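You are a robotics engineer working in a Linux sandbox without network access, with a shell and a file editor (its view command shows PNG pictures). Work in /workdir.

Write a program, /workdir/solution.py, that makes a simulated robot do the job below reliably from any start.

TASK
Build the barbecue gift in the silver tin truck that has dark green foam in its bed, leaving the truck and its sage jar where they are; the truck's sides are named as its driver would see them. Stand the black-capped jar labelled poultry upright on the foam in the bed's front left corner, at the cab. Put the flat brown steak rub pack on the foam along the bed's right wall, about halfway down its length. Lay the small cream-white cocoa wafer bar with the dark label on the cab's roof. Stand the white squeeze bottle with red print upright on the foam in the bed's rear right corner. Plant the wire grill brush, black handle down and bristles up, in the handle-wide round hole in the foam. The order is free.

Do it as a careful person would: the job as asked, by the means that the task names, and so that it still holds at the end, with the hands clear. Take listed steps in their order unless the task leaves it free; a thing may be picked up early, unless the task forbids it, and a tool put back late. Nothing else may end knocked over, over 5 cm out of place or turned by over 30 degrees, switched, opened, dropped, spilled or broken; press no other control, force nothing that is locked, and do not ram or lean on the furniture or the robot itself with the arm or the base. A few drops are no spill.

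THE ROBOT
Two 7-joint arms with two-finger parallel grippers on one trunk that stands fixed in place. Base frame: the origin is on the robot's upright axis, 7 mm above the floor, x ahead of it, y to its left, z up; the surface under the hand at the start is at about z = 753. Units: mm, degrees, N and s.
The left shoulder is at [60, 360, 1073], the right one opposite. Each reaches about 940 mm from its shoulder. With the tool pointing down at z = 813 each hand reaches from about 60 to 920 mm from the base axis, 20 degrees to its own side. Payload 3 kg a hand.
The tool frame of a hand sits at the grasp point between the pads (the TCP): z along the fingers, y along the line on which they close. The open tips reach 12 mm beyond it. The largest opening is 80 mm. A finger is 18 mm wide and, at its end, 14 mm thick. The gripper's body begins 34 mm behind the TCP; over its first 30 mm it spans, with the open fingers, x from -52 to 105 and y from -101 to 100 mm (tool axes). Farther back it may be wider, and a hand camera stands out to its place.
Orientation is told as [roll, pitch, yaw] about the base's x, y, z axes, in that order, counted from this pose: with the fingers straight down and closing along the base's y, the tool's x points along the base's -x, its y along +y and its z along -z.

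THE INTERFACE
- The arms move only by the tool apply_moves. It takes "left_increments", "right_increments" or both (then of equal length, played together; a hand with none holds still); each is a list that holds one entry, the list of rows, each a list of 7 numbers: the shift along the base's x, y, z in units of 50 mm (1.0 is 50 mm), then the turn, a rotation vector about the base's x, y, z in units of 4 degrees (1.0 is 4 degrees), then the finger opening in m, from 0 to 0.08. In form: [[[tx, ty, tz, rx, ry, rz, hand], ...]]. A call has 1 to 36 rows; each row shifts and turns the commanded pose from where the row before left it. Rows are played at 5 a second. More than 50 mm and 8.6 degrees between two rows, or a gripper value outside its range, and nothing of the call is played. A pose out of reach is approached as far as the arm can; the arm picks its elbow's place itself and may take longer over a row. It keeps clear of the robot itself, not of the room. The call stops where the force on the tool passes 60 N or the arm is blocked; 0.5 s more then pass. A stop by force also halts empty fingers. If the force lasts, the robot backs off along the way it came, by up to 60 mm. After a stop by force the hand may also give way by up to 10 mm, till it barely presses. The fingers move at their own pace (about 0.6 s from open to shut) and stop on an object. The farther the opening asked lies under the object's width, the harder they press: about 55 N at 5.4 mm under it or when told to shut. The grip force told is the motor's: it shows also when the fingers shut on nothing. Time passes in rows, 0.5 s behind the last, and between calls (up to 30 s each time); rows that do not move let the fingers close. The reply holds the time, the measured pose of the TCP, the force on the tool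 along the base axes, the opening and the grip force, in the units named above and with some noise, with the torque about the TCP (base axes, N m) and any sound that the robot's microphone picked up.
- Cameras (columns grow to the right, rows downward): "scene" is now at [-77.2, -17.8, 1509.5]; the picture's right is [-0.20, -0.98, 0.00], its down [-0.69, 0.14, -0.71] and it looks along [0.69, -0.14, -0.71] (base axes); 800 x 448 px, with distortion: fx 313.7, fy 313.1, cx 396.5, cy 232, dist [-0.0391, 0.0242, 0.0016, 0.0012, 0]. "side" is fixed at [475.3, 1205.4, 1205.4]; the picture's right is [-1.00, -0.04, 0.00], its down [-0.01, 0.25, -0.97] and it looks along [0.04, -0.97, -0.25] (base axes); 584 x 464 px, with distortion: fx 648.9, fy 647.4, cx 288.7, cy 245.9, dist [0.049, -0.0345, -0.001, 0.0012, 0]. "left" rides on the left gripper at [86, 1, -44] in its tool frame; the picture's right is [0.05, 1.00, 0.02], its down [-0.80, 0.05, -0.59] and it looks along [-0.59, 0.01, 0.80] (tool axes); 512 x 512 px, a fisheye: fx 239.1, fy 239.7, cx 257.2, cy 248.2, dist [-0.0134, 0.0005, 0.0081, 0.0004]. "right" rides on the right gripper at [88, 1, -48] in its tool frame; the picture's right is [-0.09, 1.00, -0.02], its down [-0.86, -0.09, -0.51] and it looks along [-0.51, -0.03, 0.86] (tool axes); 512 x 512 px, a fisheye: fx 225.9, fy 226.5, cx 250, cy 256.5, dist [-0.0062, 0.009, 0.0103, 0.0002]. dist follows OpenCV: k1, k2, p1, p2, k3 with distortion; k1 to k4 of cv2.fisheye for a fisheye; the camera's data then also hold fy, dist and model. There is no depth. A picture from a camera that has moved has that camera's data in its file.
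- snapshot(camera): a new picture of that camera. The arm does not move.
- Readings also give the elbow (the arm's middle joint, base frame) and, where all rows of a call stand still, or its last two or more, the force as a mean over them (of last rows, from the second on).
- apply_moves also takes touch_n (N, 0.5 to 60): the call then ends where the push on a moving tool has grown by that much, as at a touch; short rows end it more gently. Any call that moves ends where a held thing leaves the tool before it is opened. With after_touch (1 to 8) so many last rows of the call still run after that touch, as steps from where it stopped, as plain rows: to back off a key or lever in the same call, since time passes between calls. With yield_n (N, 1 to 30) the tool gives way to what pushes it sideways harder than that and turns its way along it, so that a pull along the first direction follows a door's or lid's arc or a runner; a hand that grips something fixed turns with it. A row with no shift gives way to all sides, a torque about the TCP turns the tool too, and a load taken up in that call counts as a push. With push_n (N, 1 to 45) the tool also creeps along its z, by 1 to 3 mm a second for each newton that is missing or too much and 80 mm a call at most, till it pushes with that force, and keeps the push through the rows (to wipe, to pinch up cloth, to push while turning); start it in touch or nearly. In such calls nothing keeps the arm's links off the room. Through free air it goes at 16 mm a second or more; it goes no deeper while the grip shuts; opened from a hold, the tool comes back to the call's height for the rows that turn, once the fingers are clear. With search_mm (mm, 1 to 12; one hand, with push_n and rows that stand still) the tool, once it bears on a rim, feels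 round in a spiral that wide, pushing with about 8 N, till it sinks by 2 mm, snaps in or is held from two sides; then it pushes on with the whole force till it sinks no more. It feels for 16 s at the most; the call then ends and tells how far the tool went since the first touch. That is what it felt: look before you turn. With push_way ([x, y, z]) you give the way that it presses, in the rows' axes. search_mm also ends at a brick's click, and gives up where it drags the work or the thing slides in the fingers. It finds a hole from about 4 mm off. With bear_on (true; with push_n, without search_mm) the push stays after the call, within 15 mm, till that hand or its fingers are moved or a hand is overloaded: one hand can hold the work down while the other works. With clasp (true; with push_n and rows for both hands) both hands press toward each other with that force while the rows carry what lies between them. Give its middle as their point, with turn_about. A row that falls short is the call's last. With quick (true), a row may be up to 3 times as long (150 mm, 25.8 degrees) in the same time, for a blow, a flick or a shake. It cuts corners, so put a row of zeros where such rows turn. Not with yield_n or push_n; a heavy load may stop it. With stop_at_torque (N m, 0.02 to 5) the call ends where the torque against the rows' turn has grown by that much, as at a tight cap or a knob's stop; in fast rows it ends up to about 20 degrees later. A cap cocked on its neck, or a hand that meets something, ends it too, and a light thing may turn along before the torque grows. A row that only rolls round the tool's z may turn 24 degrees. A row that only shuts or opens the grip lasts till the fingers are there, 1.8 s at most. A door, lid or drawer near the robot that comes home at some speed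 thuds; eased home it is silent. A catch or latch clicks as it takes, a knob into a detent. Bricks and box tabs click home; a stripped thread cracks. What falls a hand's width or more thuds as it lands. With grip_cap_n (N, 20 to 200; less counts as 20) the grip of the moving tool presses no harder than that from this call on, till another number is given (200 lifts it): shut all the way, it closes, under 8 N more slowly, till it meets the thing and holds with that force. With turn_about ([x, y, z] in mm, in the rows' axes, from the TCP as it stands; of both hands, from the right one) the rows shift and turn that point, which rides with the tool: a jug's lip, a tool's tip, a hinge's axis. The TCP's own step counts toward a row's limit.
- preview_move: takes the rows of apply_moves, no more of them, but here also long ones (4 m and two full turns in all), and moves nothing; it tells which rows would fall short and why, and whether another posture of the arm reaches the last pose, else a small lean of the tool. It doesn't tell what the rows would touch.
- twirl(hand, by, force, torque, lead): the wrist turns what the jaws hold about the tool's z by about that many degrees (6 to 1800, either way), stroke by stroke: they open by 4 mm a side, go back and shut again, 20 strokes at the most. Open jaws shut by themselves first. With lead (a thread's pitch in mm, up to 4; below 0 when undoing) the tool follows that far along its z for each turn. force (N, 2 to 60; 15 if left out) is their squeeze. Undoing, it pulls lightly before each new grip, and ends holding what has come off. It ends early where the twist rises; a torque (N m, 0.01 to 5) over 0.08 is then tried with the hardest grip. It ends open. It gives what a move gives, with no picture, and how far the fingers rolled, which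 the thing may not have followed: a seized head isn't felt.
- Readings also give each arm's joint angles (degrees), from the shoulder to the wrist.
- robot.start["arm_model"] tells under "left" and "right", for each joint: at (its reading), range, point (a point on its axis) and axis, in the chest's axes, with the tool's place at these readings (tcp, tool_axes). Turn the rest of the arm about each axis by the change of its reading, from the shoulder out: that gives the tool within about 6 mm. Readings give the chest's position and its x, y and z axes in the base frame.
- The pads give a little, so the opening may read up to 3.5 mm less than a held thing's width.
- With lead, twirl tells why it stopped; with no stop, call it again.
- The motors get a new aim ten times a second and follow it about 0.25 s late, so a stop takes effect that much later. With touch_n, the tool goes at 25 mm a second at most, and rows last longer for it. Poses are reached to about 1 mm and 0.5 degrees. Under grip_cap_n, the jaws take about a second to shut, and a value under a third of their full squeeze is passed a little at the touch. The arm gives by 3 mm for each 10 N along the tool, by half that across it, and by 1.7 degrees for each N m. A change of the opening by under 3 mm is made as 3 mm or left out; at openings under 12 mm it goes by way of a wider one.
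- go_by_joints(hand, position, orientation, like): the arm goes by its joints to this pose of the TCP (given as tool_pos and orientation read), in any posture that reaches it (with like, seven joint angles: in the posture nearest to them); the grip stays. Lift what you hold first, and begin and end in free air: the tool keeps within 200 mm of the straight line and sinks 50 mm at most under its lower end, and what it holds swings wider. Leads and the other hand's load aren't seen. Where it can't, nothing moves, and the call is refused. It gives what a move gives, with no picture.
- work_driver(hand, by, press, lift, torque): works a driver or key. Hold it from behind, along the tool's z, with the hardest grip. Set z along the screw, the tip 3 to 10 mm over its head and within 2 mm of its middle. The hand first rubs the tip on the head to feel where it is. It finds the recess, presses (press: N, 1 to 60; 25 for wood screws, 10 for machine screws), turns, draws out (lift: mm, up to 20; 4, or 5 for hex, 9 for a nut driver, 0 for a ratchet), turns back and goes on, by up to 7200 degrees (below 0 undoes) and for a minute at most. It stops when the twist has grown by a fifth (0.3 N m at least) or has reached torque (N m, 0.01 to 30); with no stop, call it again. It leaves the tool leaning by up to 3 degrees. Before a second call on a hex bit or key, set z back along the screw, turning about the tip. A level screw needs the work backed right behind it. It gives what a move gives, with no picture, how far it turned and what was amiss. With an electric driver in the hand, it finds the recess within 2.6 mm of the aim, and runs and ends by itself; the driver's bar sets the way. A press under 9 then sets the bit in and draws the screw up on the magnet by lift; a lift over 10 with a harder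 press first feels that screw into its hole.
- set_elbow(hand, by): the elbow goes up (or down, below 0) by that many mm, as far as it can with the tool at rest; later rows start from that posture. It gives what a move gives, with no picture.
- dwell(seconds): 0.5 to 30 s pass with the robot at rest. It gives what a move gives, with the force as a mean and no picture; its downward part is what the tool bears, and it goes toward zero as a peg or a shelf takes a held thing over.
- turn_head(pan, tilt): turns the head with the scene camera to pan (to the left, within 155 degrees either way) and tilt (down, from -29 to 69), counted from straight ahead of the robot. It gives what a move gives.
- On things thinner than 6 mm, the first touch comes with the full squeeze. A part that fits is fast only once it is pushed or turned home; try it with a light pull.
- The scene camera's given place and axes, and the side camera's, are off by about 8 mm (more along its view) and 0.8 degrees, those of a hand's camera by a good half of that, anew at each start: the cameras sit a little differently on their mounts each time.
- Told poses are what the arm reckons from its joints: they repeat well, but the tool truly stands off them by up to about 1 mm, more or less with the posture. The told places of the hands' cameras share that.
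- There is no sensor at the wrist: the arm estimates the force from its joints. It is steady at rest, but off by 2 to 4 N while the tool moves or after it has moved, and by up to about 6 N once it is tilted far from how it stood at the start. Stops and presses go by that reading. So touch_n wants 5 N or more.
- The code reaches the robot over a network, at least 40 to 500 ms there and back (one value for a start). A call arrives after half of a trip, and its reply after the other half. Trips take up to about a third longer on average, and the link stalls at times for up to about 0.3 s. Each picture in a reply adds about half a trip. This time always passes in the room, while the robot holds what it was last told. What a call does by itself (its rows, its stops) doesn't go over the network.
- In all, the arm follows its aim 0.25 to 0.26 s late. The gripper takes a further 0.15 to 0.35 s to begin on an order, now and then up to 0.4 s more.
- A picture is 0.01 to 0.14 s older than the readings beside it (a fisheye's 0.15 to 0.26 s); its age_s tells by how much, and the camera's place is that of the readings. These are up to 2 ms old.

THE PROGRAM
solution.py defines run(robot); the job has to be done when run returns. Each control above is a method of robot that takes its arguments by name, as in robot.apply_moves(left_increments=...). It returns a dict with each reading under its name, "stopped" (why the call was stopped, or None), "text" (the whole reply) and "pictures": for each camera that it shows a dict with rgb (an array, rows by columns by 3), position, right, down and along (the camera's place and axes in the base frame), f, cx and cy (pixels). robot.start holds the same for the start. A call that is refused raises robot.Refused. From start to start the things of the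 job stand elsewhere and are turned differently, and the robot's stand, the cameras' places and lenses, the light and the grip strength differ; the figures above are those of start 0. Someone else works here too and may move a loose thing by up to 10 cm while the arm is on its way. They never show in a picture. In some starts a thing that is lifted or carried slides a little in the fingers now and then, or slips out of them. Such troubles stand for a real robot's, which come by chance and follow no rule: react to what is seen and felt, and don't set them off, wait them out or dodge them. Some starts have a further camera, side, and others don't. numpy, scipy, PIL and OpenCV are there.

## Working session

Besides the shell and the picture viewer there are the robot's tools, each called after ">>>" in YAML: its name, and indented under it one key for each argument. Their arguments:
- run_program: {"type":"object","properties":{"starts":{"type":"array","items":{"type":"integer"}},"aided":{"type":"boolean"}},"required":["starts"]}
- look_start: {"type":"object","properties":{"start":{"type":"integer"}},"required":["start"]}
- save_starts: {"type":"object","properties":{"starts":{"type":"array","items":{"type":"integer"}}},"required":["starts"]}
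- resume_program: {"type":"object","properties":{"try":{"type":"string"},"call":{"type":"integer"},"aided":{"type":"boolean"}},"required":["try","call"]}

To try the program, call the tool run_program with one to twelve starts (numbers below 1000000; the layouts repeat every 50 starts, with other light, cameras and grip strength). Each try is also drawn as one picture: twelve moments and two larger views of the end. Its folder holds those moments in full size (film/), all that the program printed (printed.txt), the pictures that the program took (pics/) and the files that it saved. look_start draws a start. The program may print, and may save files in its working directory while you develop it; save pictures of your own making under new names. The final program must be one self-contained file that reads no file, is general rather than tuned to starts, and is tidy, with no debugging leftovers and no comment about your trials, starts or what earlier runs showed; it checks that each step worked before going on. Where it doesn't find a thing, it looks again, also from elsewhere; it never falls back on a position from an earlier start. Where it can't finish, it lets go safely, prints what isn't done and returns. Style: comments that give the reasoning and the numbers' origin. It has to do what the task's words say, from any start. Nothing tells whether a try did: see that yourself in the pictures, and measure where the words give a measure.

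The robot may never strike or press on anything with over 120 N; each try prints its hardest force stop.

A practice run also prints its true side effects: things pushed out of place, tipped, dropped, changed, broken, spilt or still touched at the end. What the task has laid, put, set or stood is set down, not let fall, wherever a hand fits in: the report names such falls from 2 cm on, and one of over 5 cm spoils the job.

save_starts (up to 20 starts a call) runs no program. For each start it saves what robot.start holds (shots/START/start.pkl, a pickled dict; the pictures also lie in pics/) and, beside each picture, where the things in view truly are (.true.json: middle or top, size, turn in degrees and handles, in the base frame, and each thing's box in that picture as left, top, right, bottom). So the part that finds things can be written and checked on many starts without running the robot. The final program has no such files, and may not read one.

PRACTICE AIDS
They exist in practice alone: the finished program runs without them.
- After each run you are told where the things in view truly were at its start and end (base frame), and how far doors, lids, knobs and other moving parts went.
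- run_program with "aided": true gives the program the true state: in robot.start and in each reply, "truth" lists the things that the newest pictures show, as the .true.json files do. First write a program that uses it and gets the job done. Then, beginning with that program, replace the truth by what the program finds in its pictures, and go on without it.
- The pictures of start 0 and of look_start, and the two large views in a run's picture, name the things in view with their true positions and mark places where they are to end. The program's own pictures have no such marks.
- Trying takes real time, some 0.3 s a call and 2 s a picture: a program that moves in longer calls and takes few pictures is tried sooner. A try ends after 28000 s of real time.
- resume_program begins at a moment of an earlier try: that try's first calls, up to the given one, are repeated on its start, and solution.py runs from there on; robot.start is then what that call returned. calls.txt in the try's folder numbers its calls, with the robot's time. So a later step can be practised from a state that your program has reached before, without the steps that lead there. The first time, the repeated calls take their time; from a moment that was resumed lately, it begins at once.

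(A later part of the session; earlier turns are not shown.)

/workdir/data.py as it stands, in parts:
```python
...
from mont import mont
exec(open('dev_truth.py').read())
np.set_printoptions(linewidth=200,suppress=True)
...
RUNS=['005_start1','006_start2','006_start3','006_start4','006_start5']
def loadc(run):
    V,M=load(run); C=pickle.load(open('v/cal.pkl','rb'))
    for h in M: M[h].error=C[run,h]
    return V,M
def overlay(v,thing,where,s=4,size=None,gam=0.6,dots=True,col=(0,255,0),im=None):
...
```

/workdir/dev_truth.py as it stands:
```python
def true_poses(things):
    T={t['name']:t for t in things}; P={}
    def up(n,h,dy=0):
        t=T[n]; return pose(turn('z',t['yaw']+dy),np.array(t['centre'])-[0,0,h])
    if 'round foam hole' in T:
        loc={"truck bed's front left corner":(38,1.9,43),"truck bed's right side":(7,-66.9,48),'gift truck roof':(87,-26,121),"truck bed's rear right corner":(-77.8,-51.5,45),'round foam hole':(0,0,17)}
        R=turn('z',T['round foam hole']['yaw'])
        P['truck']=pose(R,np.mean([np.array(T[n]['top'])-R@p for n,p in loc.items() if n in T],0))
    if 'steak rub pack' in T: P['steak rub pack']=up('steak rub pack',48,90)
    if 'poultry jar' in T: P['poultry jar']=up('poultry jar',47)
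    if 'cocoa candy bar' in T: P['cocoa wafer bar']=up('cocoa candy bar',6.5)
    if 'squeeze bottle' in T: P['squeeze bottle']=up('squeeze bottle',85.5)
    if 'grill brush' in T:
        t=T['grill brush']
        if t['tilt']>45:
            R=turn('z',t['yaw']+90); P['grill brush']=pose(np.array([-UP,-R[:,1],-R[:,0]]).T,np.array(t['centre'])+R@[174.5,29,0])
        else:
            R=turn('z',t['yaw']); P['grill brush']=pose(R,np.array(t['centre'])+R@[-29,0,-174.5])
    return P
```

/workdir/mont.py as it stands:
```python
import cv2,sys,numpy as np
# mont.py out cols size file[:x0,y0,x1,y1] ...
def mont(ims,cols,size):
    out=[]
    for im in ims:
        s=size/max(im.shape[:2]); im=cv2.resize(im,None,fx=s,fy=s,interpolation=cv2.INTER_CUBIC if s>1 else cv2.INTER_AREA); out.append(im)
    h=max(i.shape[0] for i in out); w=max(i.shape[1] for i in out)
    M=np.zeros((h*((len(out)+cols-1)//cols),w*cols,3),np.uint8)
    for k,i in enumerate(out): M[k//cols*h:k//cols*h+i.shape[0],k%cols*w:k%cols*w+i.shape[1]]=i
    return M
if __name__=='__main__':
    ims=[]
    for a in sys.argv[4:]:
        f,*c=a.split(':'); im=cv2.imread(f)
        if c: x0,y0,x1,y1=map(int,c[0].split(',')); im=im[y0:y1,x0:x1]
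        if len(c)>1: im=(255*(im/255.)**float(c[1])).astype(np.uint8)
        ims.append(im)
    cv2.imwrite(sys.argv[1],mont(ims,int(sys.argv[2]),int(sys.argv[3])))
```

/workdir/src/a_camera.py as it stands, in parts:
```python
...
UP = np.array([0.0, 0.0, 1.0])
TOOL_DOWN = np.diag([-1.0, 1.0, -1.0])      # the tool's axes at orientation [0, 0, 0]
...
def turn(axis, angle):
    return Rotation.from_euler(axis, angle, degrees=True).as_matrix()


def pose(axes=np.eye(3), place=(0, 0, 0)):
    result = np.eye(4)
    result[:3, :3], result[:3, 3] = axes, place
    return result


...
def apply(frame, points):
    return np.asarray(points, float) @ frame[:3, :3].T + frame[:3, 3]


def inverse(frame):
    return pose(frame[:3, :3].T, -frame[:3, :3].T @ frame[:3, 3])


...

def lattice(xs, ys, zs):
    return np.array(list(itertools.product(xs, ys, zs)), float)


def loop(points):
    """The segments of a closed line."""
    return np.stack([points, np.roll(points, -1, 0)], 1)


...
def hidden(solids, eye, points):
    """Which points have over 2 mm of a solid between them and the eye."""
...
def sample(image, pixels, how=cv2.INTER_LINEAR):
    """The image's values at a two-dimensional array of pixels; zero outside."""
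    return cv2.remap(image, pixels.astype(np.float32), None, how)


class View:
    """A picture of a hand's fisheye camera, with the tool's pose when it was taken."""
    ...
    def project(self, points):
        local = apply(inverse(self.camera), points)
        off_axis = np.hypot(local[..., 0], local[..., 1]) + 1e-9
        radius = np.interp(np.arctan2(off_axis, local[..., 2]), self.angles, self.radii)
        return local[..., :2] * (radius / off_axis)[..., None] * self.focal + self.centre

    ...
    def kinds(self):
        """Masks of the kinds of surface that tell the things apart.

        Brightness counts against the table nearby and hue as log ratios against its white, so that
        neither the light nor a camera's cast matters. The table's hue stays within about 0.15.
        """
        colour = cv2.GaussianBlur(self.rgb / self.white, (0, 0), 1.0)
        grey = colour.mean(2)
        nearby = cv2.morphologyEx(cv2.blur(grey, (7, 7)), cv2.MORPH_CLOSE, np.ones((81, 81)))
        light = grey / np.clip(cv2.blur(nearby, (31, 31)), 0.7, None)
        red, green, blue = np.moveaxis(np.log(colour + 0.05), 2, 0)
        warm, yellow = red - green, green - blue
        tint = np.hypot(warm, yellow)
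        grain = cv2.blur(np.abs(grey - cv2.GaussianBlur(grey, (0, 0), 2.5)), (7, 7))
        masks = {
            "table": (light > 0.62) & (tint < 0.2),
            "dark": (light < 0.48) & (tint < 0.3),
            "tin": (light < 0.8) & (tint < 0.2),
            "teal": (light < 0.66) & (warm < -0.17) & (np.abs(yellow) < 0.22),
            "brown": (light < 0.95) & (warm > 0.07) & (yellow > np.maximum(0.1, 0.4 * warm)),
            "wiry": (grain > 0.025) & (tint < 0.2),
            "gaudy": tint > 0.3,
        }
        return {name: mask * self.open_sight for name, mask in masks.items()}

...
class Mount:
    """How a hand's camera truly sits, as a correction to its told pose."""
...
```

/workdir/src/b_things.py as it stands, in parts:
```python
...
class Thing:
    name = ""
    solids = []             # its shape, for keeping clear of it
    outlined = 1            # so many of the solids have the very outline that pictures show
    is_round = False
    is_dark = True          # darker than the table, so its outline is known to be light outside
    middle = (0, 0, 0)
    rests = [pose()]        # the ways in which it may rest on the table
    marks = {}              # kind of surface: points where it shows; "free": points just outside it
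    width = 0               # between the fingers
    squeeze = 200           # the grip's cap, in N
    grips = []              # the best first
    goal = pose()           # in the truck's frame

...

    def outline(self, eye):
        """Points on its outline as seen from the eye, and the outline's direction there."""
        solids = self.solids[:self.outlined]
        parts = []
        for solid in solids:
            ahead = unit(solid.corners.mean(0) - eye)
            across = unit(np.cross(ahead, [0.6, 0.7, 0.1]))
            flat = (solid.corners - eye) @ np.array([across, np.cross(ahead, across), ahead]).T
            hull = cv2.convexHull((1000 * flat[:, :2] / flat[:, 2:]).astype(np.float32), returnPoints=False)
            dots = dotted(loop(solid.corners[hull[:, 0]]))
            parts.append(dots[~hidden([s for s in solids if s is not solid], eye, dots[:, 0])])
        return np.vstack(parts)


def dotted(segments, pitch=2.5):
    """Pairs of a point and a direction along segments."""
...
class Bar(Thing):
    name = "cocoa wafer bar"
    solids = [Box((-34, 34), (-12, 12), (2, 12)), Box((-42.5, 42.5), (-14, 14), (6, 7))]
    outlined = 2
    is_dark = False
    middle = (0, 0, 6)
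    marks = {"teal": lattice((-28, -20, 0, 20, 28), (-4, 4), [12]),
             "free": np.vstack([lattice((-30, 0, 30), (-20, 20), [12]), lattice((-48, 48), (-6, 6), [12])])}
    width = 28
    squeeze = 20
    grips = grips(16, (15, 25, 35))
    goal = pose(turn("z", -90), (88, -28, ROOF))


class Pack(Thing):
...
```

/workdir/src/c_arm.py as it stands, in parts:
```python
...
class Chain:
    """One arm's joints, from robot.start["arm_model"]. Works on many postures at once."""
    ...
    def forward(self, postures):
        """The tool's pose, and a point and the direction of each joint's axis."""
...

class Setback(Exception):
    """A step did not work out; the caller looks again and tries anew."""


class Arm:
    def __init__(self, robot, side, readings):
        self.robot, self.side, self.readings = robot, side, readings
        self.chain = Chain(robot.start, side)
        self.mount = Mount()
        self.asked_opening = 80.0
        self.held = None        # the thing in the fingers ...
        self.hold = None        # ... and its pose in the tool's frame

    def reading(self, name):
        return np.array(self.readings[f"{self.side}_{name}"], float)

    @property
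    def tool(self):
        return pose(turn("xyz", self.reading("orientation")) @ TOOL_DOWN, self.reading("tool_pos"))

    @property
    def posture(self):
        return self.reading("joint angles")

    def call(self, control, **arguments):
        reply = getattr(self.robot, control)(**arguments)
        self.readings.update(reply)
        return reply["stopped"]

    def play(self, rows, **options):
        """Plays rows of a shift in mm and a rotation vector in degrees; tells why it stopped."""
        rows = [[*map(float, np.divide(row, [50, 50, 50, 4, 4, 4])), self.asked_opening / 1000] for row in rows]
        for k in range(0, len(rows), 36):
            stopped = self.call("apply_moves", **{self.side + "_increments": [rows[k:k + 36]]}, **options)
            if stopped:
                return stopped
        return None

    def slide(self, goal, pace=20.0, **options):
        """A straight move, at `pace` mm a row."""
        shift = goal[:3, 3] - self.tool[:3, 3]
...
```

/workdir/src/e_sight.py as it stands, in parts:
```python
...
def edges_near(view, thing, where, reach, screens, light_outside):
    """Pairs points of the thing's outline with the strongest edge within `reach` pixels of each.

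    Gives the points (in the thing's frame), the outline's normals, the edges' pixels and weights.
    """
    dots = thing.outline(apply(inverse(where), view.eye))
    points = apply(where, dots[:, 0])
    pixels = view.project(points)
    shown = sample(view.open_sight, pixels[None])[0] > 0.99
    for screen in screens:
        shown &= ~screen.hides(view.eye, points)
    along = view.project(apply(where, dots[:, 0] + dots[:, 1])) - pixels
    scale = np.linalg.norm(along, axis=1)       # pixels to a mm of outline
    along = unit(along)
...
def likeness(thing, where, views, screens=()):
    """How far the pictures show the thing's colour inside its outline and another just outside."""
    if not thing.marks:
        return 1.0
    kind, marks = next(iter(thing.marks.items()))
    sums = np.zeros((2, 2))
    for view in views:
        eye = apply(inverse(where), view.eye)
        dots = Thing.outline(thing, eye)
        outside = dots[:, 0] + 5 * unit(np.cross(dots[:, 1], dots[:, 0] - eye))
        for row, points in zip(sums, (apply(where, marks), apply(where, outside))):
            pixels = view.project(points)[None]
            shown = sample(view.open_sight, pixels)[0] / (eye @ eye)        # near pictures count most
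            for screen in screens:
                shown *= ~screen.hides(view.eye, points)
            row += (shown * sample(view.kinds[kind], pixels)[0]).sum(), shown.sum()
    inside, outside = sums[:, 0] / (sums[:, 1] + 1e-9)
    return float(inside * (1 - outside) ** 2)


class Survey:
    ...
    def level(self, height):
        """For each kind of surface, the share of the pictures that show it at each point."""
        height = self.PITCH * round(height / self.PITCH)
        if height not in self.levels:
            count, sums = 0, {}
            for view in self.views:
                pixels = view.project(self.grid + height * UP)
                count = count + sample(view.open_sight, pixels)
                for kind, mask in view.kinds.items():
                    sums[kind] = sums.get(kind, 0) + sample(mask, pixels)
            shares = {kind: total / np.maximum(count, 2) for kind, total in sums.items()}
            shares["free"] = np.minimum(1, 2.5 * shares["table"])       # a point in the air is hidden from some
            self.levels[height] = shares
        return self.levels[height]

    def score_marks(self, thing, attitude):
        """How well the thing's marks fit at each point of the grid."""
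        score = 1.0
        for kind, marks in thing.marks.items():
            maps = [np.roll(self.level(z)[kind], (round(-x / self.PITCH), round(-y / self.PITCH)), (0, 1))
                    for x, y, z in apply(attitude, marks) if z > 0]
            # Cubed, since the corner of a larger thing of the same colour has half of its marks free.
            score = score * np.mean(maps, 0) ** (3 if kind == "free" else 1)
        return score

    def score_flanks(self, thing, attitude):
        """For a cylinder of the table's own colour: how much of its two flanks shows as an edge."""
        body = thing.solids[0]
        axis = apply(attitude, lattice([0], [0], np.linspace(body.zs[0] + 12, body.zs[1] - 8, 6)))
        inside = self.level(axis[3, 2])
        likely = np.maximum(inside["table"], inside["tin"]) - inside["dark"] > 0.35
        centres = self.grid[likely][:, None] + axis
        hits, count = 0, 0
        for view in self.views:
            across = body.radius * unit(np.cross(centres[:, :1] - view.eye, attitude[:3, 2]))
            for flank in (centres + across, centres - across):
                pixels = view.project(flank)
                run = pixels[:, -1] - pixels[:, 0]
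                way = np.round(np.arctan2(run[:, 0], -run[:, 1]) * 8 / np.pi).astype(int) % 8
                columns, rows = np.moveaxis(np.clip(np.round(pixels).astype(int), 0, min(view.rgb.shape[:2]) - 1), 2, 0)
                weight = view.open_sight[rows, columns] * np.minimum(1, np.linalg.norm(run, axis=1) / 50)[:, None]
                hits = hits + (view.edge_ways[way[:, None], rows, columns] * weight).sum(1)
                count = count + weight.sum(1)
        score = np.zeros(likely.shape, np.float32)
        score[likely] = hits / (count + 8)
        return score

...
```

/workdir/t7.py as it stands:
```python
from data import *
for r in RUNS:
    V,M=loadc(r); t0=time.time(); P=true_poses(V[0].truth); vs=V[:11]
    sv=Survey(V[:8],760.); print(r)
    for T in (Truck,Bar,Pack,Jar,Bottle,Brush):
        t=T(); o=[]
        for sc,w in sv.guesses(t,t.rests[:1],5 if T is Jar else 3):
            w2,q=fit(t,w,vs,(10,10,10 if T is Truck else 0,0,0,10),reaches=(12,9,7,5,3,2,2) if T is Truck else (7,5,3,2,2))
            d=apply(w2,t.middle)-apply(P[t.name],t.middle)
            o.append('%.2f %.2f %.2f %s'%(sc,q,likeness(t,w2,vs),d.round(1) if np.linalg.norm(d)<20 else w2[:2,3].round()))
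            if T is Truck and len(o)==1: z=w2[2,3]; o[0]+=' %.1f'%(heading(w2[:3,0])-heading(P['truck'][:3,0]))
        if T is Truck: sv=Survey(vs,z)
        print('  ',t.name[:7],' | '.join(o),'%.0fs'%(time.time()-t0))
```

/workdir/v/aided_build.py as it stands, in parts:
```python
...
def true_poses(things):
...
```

View /workdir/v/a.png

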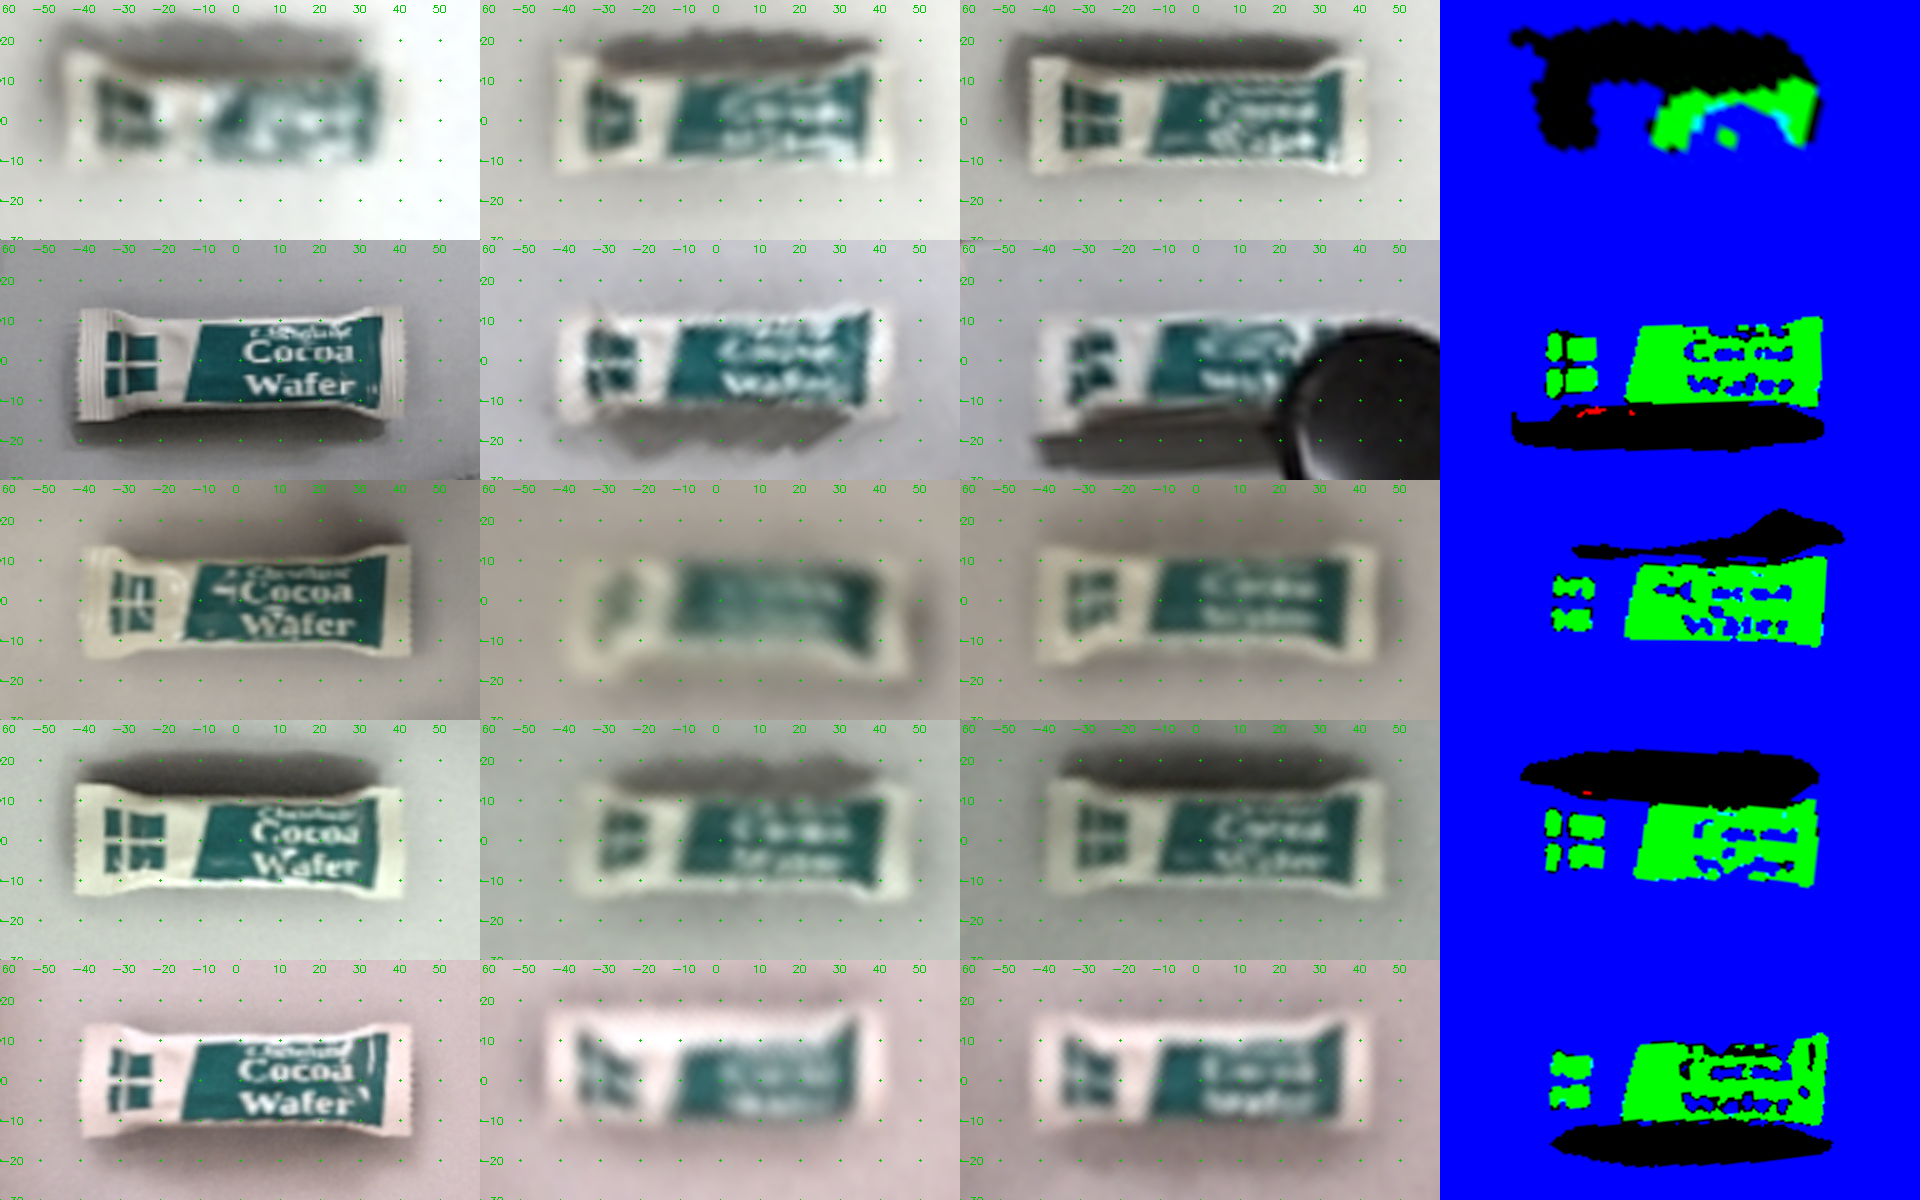

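```bash
cd /workdir && python3 - <<'EOF'
s=open('src/b_things.py').read()
s=s.replace('''    def outline(self, eye):
        """Points on its outline as seen from the eye, and the outline's direction there."""
''','''    def edges(self, eye):
        """Points on the edges that pictures from the eye show, each with the edge's direction."""
        if self.lines is None:
            return self.outline(eye)
        dots = dotted(self.lines)
        return dots[~hidden(self.solids, eye, dots[:, 0] + 2 * UP)]

    def outline(self, eye):
''')
s=s.replace('''

    def outline(self, eye):
        dots = dotted(self.lines)
        return dots[~hidden(self.solids, eye, dots[:, 0] + 2 * UP)]
''','\n')
s=s.replace('''    is_round = False
    is_dark = True ''','''    lines = None            # sharp lines to go by where the outline is faint
    is_round = False
    is_dark = True ''')
s=s.replace('''    marks = {"teal": lattice((-28, -20, 0, 20, 28), (-4, 4), [12]),
             "free": np.vstack([lattice((-30, 0, 30), (-20, 20), [12]), lattice((-48, 48), (-6, 6), [12])])}
''','''    marks = {"teal": np.vstack([lattice((-26, -6, 12, 31), (-5, 5), [11]), lattice((-6, 31), [0], [11])]),
             "free": np.vstack([lattice((-26, 0, 30), (-19, 19), [11]), lattice((-43, 45), (-5, 5), [9])])}
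    lines = np.vstack([loop(np.array([(-13, -10, 12), (28, -10, 12), (36, -11, 7.5),     # the label ...
                                      (36, 11, 7.5), (28, 10, 12), (-9, 10, 12)])),
                       loop(np.array([(-33, -8, 9), (-21, -7, 12), (-21, 7, 12), (-33, 8, 9)]))])  # its emblem
''')
open('src/b_things.py','w').write(s)
s=open('src/e_sight.py').read()
s=s.replace("dots = thing.outline(apply(inverse(where), view.eye))","dots = thing.edges(apply(inverse(where), view.eye))").replace("Thing.outline(thing, eye)","thing.outline(eye)")
a=s.index('        score = 1.0\n'); b=s.index('    def score_flanks')
s=s[:a]+'''        def shares(kind, marks):
            return [np.roll(self.level(z)[kind], (round(-x / self.PITCH), round(-y / self.PITCH)), (0, 1))
                    for x, y, z in apply(attitude, thing.marks[marks]) if z > 0]

        own, *others = thing.marks
        # Something larger of the same colour shows it at one of the free marks at least.
        score = np.maximum(0, np.mean(shares(own, own), 0) - 0.7 * np.max(shares(own, "free"), 0))
        return score * np.prod([np.mean(shares(kind, kind), 0) for kind in others], 0)

'''+s[b:]
open('src/e_sight.py','w').write(s)
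s=open('data.py').read().replace("thing.outline(","thing.edges("); open('data.py','w').write(s)
s=open('dev_truth.py').read().replace("174.5,29,0","174.5,26.2,0").replace("[-29,0","[-26.2,0"); open('dev_truth.py','w').write(s)
EOF
python3 t7.py
```

```text
005_start1
   truck 0.53 0.93 0.43 [-0.2  0.   0.1] -0.1 | 0.44 0.38 0.31 [755. -18.] | 0.40 0.29 0.38 [736. -34.] 3s
   cocoa w 0.51 0.85 0.72 [2.1 0.5 0.6] | 0.38 0.37 0.42 [ 442. -482.] | 0.35 0.51 0.41 [ 459. -504.] 4s
   steak r 0.30 0.55 0.57 [2.5 0.2 0.1] | 0.19 0.45 0.31 [624. 717.] | 0.17 0.30 0.22 [183. 430.] 5s
   poultry 0.51 0.81 0.83 [0.3 0.3 0.1] | 0.38 0.63 0.52 [ 618. -419.] | 0.38 0.66 0.54 [ 643. -501.] | 0.22 0.08 0.05 [149.  52.] | 0.21 0.27 0.36 [ 316. -323.] 6s
   squeeze 0.53 0.61 1.00 [-0.2  0.2  0.6] | 0.28 0.39 1.00 [181. 577.] | 0.26 0.36 1.00 [1078. -429.] 7s
   grill b 0.45 0.85 0.49 [-0.8  0.2  0.1] | 0.23 0.70 0.37 [541. -80.] | 0.13 0.20 0.31 [ 344. -285.] 8s
006_start2
   truck 0.57 0.94 0.45 [-0.2 -0.3 -0.4] 0.1 | 0.34 0.40 0.39 [791.  16.] | 0.32 0.47 0.37 [783.  52.] 3s
   cocoa w 0.55 0.83 0.71 [ 0.8  1.2 -0.9] | 0.32 0.46 0.30 [ 506. -445.] | 0.28 0.60 0.52 [551.  60.] 3s
   steak r 0.24 0.25 0.15 [198. 471.] | 0.20 0.33 0.15 [246. 472.] | 0.19 0.32 0.14 [408. 707.] 5s
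   poultry 0.43 0.67 0.72 [ 1.2  1.3 -0.4] | 0.34 0.70 0.53 [ 674. -456.] | 0.32 0.68 0.52 [ 646. -389.] | 0.15 0.10 0.13 [201. 111.] | 0.14 0.20 0.33 [ 639. -635.] 6s
   squeeze 0.67 0.80 1.00 [ 0.3 -0.8 -0.9] | 0.32 0.27 1.00 [546. -94.] | 0.28 0.57 1.00 [962. 430.] 7s
   grill b 0.43 0.91 0.46 [-0.5 -0.2 -0.4] | 0.20 0.79 0.36 [580. -41.] | 0.15 0.30 0.19 [634. 453.] 8s
006_start3
   truck 0.56 0.90 0.46 [-0.1 -0.3 -0.5] -0.1 | 0.50 0.54 0.54 [ 6.  14.2  0. ] | 0.43 0.27 0.41 [797. 112.] 3s
   cocoa w 0.51 0.97 0.70 [-0.1  0.8 -1. ] | 0.30 0.75 0.66 [353. 443.] | 0.24 0.45 0.23 [ 485. -353.] 4s
   steak r 0.31 0.69 0.64 [-1.6 -0.5 -0.5] | 0.21 0.38 0.21 [1067.  281.] | 0.16 0.23 0.16 [199. 496.] 5s
   poultry 0.49 0.64 0.74 [ 0.2 -1.5 -0.5] | 0.33 0.70 0.52 [ 662. -284.] | 0.31 0.65 0.51 [ 678. -362.] | 0.21 0.29 0.41 [ 393. -108.] | 0.16 0.22 0.29 [ 913. -600.] 6s
   squeeze 0.65 0.72 1.00 [-0.5 -0.6 -1. ] | 0.30 0.37 1.00 [543. -87.] | 0.29 0.27 1.00 [ 498. -117.] 7s
   grill b 0.41 0.86 0.52 [-1.8 -0.6 -0.5] | 0.23 0.70 0.46 [574.  82.] | 0.21 0.74 0.46 [367.  28.] 8s
006_start4
   truck 0.62 0.92 0.44 [ 0.  -1.9 -1. ] -0.3 | 0.44 0.52 0.42 [15.8 -8.6 -1.5] | 0.42 0.56 0.43 [760.  56.] 3s
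   cocoa w 0.62 0.90 0.84 [ 2.8 -0.8 -0.5] | 0.28 0.65 0.69 [366. 195.] | 0.28 0.42 0.26 [ 474. -432.] 3s
   steak r 0.23 0.69 0.61 [-0.1 -1.  -1. ] | 0.20 0.39 0.18 [1059.  177.] | 0.19 0.29 0.18 [216. 455.] 5s
   poultry 0.47 0.64 0.83 [ 0.6 -0.7 -1. ] | 0.31 0.63 0.58 [ 660. -448.] | 0.30 0.66 0.53 [ 660. -377.] | 0.19 0.28 0.10 [ 141. -273.] | 0.17 0.14 0.40 [ 270. -407.] 5s
   squeeze 0.58 0.65 1.00 [ 0.7  0.3 -0.5] | 0.34 0.31 1.00 [ 463. -190.] | 0.32 0.34 1.00 [ 485. -262.] 7s
   grill b 0.45 0.89 0.55 [-0.6 -0.6 -0. ] | 0.28 0.75 0.46 [552. -18.] | 0.19 0.53 0.23 [667. 711.] 8s
006_start5
   truck 0.59 0.93 0.50 [-0.3 -0.8 -0.3] 0.4 | 0.41 0.35 0.42 [818.  61.] | 0.29 0.34 0.37 [776.  20.] 3s
   cocoa w 0.47 0.90 0.66 [ 0.2 -0.7  0.2] | 0.28 0.37 0.27 [ 549. -406.] | 0.23 0.54 0.41 [527. 375.] 3s
   steak r 0.16 0.36 0.30 [1021.  346.] | 0.15 0.40 0.31 [614. 702.] | 0.15 0.26 0.22 [1059.  311.] 5s
   poultry 0.40 0.62 0.72 [-1.7 -0.8 -0.3] | 0.31 0.62 0.53 [ 708. -412.] | 0.28 0.67 0.49 [ 686. -345.] | 0.25 0.23 0.43 [454. 697.] | 0.16 0.12 0.11 [ 194. -119.] 6s
   squeeze 0.61 0.63 1.00 [-1.1  0.2  0.2] | 0.38 0.30 1.00 [ 564. -180.] | 0.33 0.27 1.00 [ 566. -253.] 7s
   grill b 0.37 0.88 0.50 [-1.3 -0.6  0.7] | 0.17 0.46 0.29 [ 693. -652.] | 0.16 0.72 0.38 [602. -30.] 8s
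```

```bash
cd /workdir && cat > t9.py <<'EOF'
from data import *
ims=[]
for r in RUNS:
    V,M=loadc(r); P=true_poses(V[0].truth); t=Pack(); w=P[t.name]
    vs=sorted(V[:11],key=lambda v:np.linalg.norm(v.eye-w[:3,3])+1000*(sample(v.open_sight,v.project(apply(w,[[[0,0,50]]])))[0,0]<0.5))[:5]
    ims+=[overlay(v,t,w,190,dots=False,gam=0.9) for v in vs]
    for v in vs:
        px=v.project(apply(w,t.marks['brown'])); c=sample(cv2.GaussianBlur(v.rgb/v.white,(0,0),1.0),px[None])[0]; l=np.log(c+0.05)
        print(np.median(c.mean(1)).round(2),np.median(l[:,0]-l[:,1]).round(2),np.median(l[:,1]-l[:,2]).round(2),end=' | ')
        v.rgb=(np.dstack([v.kinds['brown'],v.kinds['dark'],v.kinds['table']])*255).astype(np.uint8)
    print()
    ims+=[overlay(v,t,w,190,col=(255,255,255)) for v in vs]
cv2.imwrite('v/a.png',mont(ims,10,190))
EOF
python3 t9.py
```

```text
0.27 0.18 0.14 | 0.38 0.08 0.08 | 0.26 0.15 0.1 | 0.53 0.07 0.06 | 0.0 0.0 0.0 | 
0.43 0.15 0.17 | 0.55 0.17 0.16 | 0.34 0.15 0.1 | 0.56 0.14 0.09 | 0.67 0.05 0.03 | 
0.4 0.16 0.21 | 0.49 0.21 0.23 | 0.56 0.07 0.08 | 0.54 0.11 0.13 | 0.59 0.08 0.1 | 
0.57 0.15 0.17 | 0.59 0.11 0.13 | 0.45 0.14 0.12 | 0.64 0.1 0.11 | 1.12 -0.01 -0.06 | 
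0.66 0.05 0.03 | 0.45 0.1 0.08 | 0.71 0.08 0.05 | 0.01 0.03 0.03 | 0.62 0.06 0.04 | 
```

View /workdir/v/a.png

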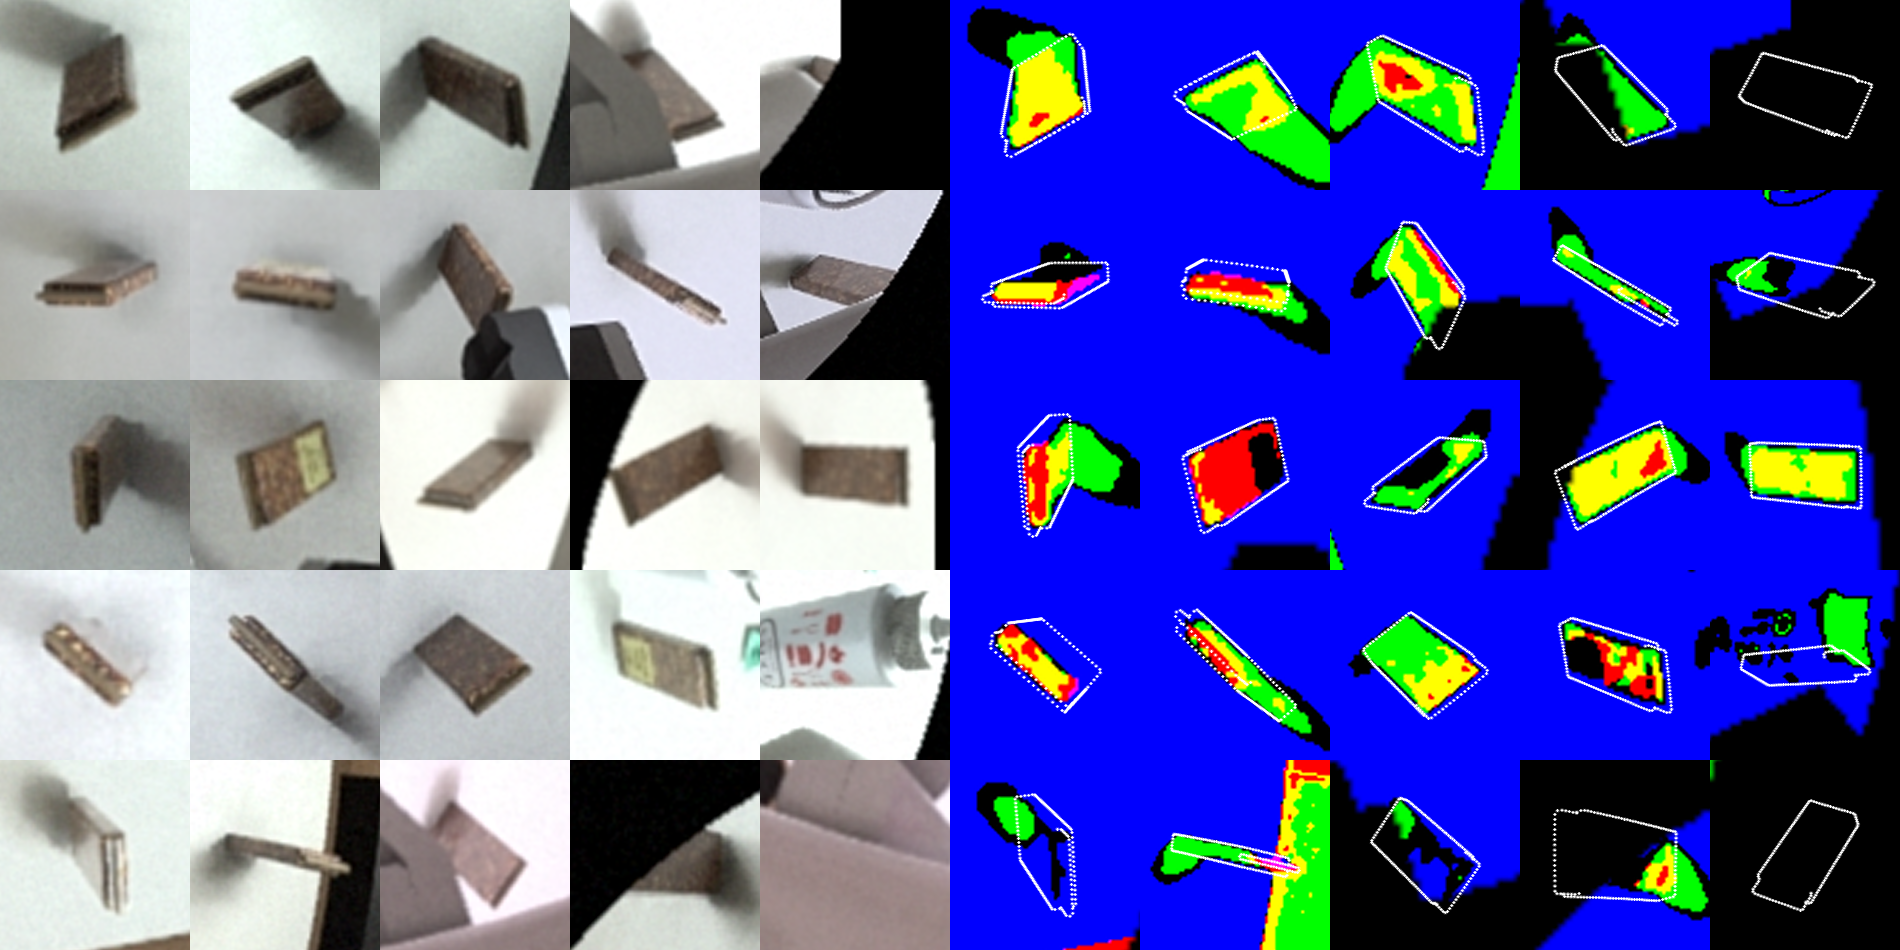

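```bash
cd /workdir && python3 - <<'EOF'
s=open('src/a_camera.py').read()
s=s.replace('''            "brown": (light < 0.95) & (warm > 0.07) & (yellow > np.maximum(0.1, 0.4 * warm)),
''','''            # By degrees, since the pack's gloss pales its brown when it is seen at a slant.
            "brown": np.clip((warm + yellow - 0.05) / 0.12, 0, 1) * (
                (light < 0.85) & (tint < 0.55) & (np.minimum(warm, yellow) > 0.3 * np.maximum(warm, yellow))),
''')
s=s.replace('''def lattice(''','''def apart(a, b):
    """The distance and the angle between two poses."""
    turned = Rotation.from_matrix(a[:3, :3].T @ b[:3, :3]).magnitude()
    return np.linalg.norm(a[:3, 3] - b[:3, 3]), np.degrees(turned)


def lattice(''')
open('src/a_camera.py','w').write(s)

s=open('src/e_sight.py').read()
s=s.replace('''        return score * np.prod([np.mean(shares(kind, kind), 0) for kind in others], 0)
''','''        score *= np.mean(shares("table", "free"), 0)
        return score * np.prod([np.mean(shares(kind, kind), 0) for kind in others], 0)
''')
s=s.replace('''            shares = {kind: total / np.maximum(count, 2) for kind, total in sums.items()}
            shares["free"] = np.minimum(1, 2.5 * shares["table"])       # a point in the air is hidden from some
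            self.levels[height] = shares
''','''            self.levels[height] = {kind: total / (count + 0.5) for kind, total in sums.items()}
''')
open('src/e_sight.py','w').write(s)

s=open('src/c_arm.py').read()
a=s.index('class Setback')
s=s[:a]+'''class Setback(Exception):
    """A step did not work out; the caller looks again and tries anew."""


def rows_between(start, goal, pace):
    """A straight move as rows of a shift and a rotation vector: `pace` mm and 5 degrees at most."""
    shift = goal[:3, 3] - start[:3, 3]
    twist = Rotation.from_matrix(goal[:3, :3] @ start[:3, :3].T).as_rotvec(degrees=True)
    count = int(max(np.linalg.norm(shift) / pace, np.linalg.norm(twist) / 5)) + 1
    return [np.r_[shift, twist] / count] * count


class Arm:
    def __init__(self, robot, side, readings):
        self.robot, self.side, self.readings = robot, side, readings
        self.chain = Chain(robot.start, side)
        self.mount = Mount()
        self.asked_opening = 80.0
        self.held = None        # the thing in the fingers ...
        self.hold = None        # ... and its pose in the tool's frame

    def reading(self, name):
        return np.array(self.readings[f"{self.side}_{name}"], float)

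    @property
    def tool(self):
        return pose(turn("xyz", self.reading("orientation")) @ TOOL_DOWN, self.reading("tool_pos"))

    @property
    def posture(self):
        return self.reading("joint angles")

    @property
    def opening(self):
        return float(self.reading("opening"))

    def grips(self, thing):
        """The pads give by up to 3.5 mm, and a hollow thing by as much again."""
        return -8 < self.opening - thing.width < 4 and self.reading("grasp_force") > 8

    def call(self, control, **arguments):
        reply = getattr(self.robot, control)(**arguments)
        self.readings.update(reply)
        if self.held and not self.grips(self.held):
            raise Setback("it slipped out of the fingers")
        return reply["stopped"]

    def play(self, rows, **options):
        """Plays rows in mm and degrees; tells why they were stopped, if they were."""
        rows = [[*map(float, row / np.array([50, 50, 50, 4, 4, 4])), self.asked_opening / 1000] for row in rows]
        for k in range(0, len(rows), 36):
            stopped = self.call("apply_moves", **{self.side + "_increments": [rows[k:k + 36]]}, **options)
            if stopped:
                return stopped
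        return None

    def feel(self, goal, force=10, pace=5):
        """A slow straight move that ends at a touch; tells whether there was one."""
        return bool(self.play(rows_between(self.tool, goal, pace), touch_n=force))

    def slide(self, goal, pace=12):
        """A straight move through free air."""
        stopped = self.play(rows_between(self.tool, goal, pace))
        if stopped:
            raise Setback(stopped)

    def settle(self, goal):
        """A move ends about 1 mm off its aim; further ones take that out."""
        for _ in range(4):
            self.slide(goal, 4)
            if np.linalg.norm((self.tool - goal)[:2, 3]) < 0.35:
                return

    def swing(self, posture):
        """A move by the joints; where the robot refuses it, rows trace the same way of the tool."""
        tools = self.chain.forward(np.linspace(self.posture, posture, 9))[0]
        angles = Rotation.from_matrix(tools[-1, :3, :3] @ TOOL_DOWN).as_euler("xyz", degrees=True)
        try:
            stopped = self.call("go_by_joints", hand=self.side, position=tools[-1, :3, 3].tolist(),
                                orientation=angles.tolist(), like=posture.tolist())
        except self.robot.Refused:
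            stopped = self.play([row for a, b in zip(tools, tools[1:]) for row in rows_between(a, b, 25)])
        if stopped:
            raise Setback(stopped)

    def fingers(self, opening, **options):
        self.held, self.asked_opening = None, float(opening)
        self.play(np.zeros((3, 6)), **options)

    def view(self, reply):
        return View(reply["pictures"][self.side], self.tool, self.opening, self.mount)

    def look(self):
        self.call("dwell", seconds=0.5)     # a fisheye's picture is up to 0.26 s older than its pose
        return self.view(self.robot.snapshot(camera=self.side))
'''
open('src/c_arm.py','w').write(s)
EOF
python3 t7.py | grep -v -e truck -e squeeze
```

```text
005_start1Traceback (most recent call last):
  File "/workdir/t7.py", line 7, in <module>
    for sc,w in sv.guesses(t,t.rests[:1],5 if T is Jar else 3):
                ~~~~~~~~~~^^^^^^^^^^^^^^^^^^^^^^^^^^^^^^^^^^^^
  File "/workdir/src/e_sight.py", line 152, in guesses
    scores = np.array([(self.score_marks if thing.marks else self.score_flanks)(thing, a) for a in attitudes])
                       ~~~~~~~~~~~~~~~~~~~~~~~~~~~~~~~~~~~~~~~~~~~~~~~~~~~~~~~~^^^^^^^^^^
  File "/workdir/src/e_sight.py", line 121, in score_marks
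    return score * np.prod([np.mean(shares(kind, kind), 0) for kind in others], 0)
                                    ~~~~~~^^^^^^^^^^^^
  File "/workdir/src/e_sight.py", line 114, in shares
    return [np.roll(self.level(z)[kind], (round(-x / self.PITCH), round(-y / self.PITCH)), (0, 1))
                    ~~~~~~~~~~~~~^^^^^^
KeyError: 'free'
```

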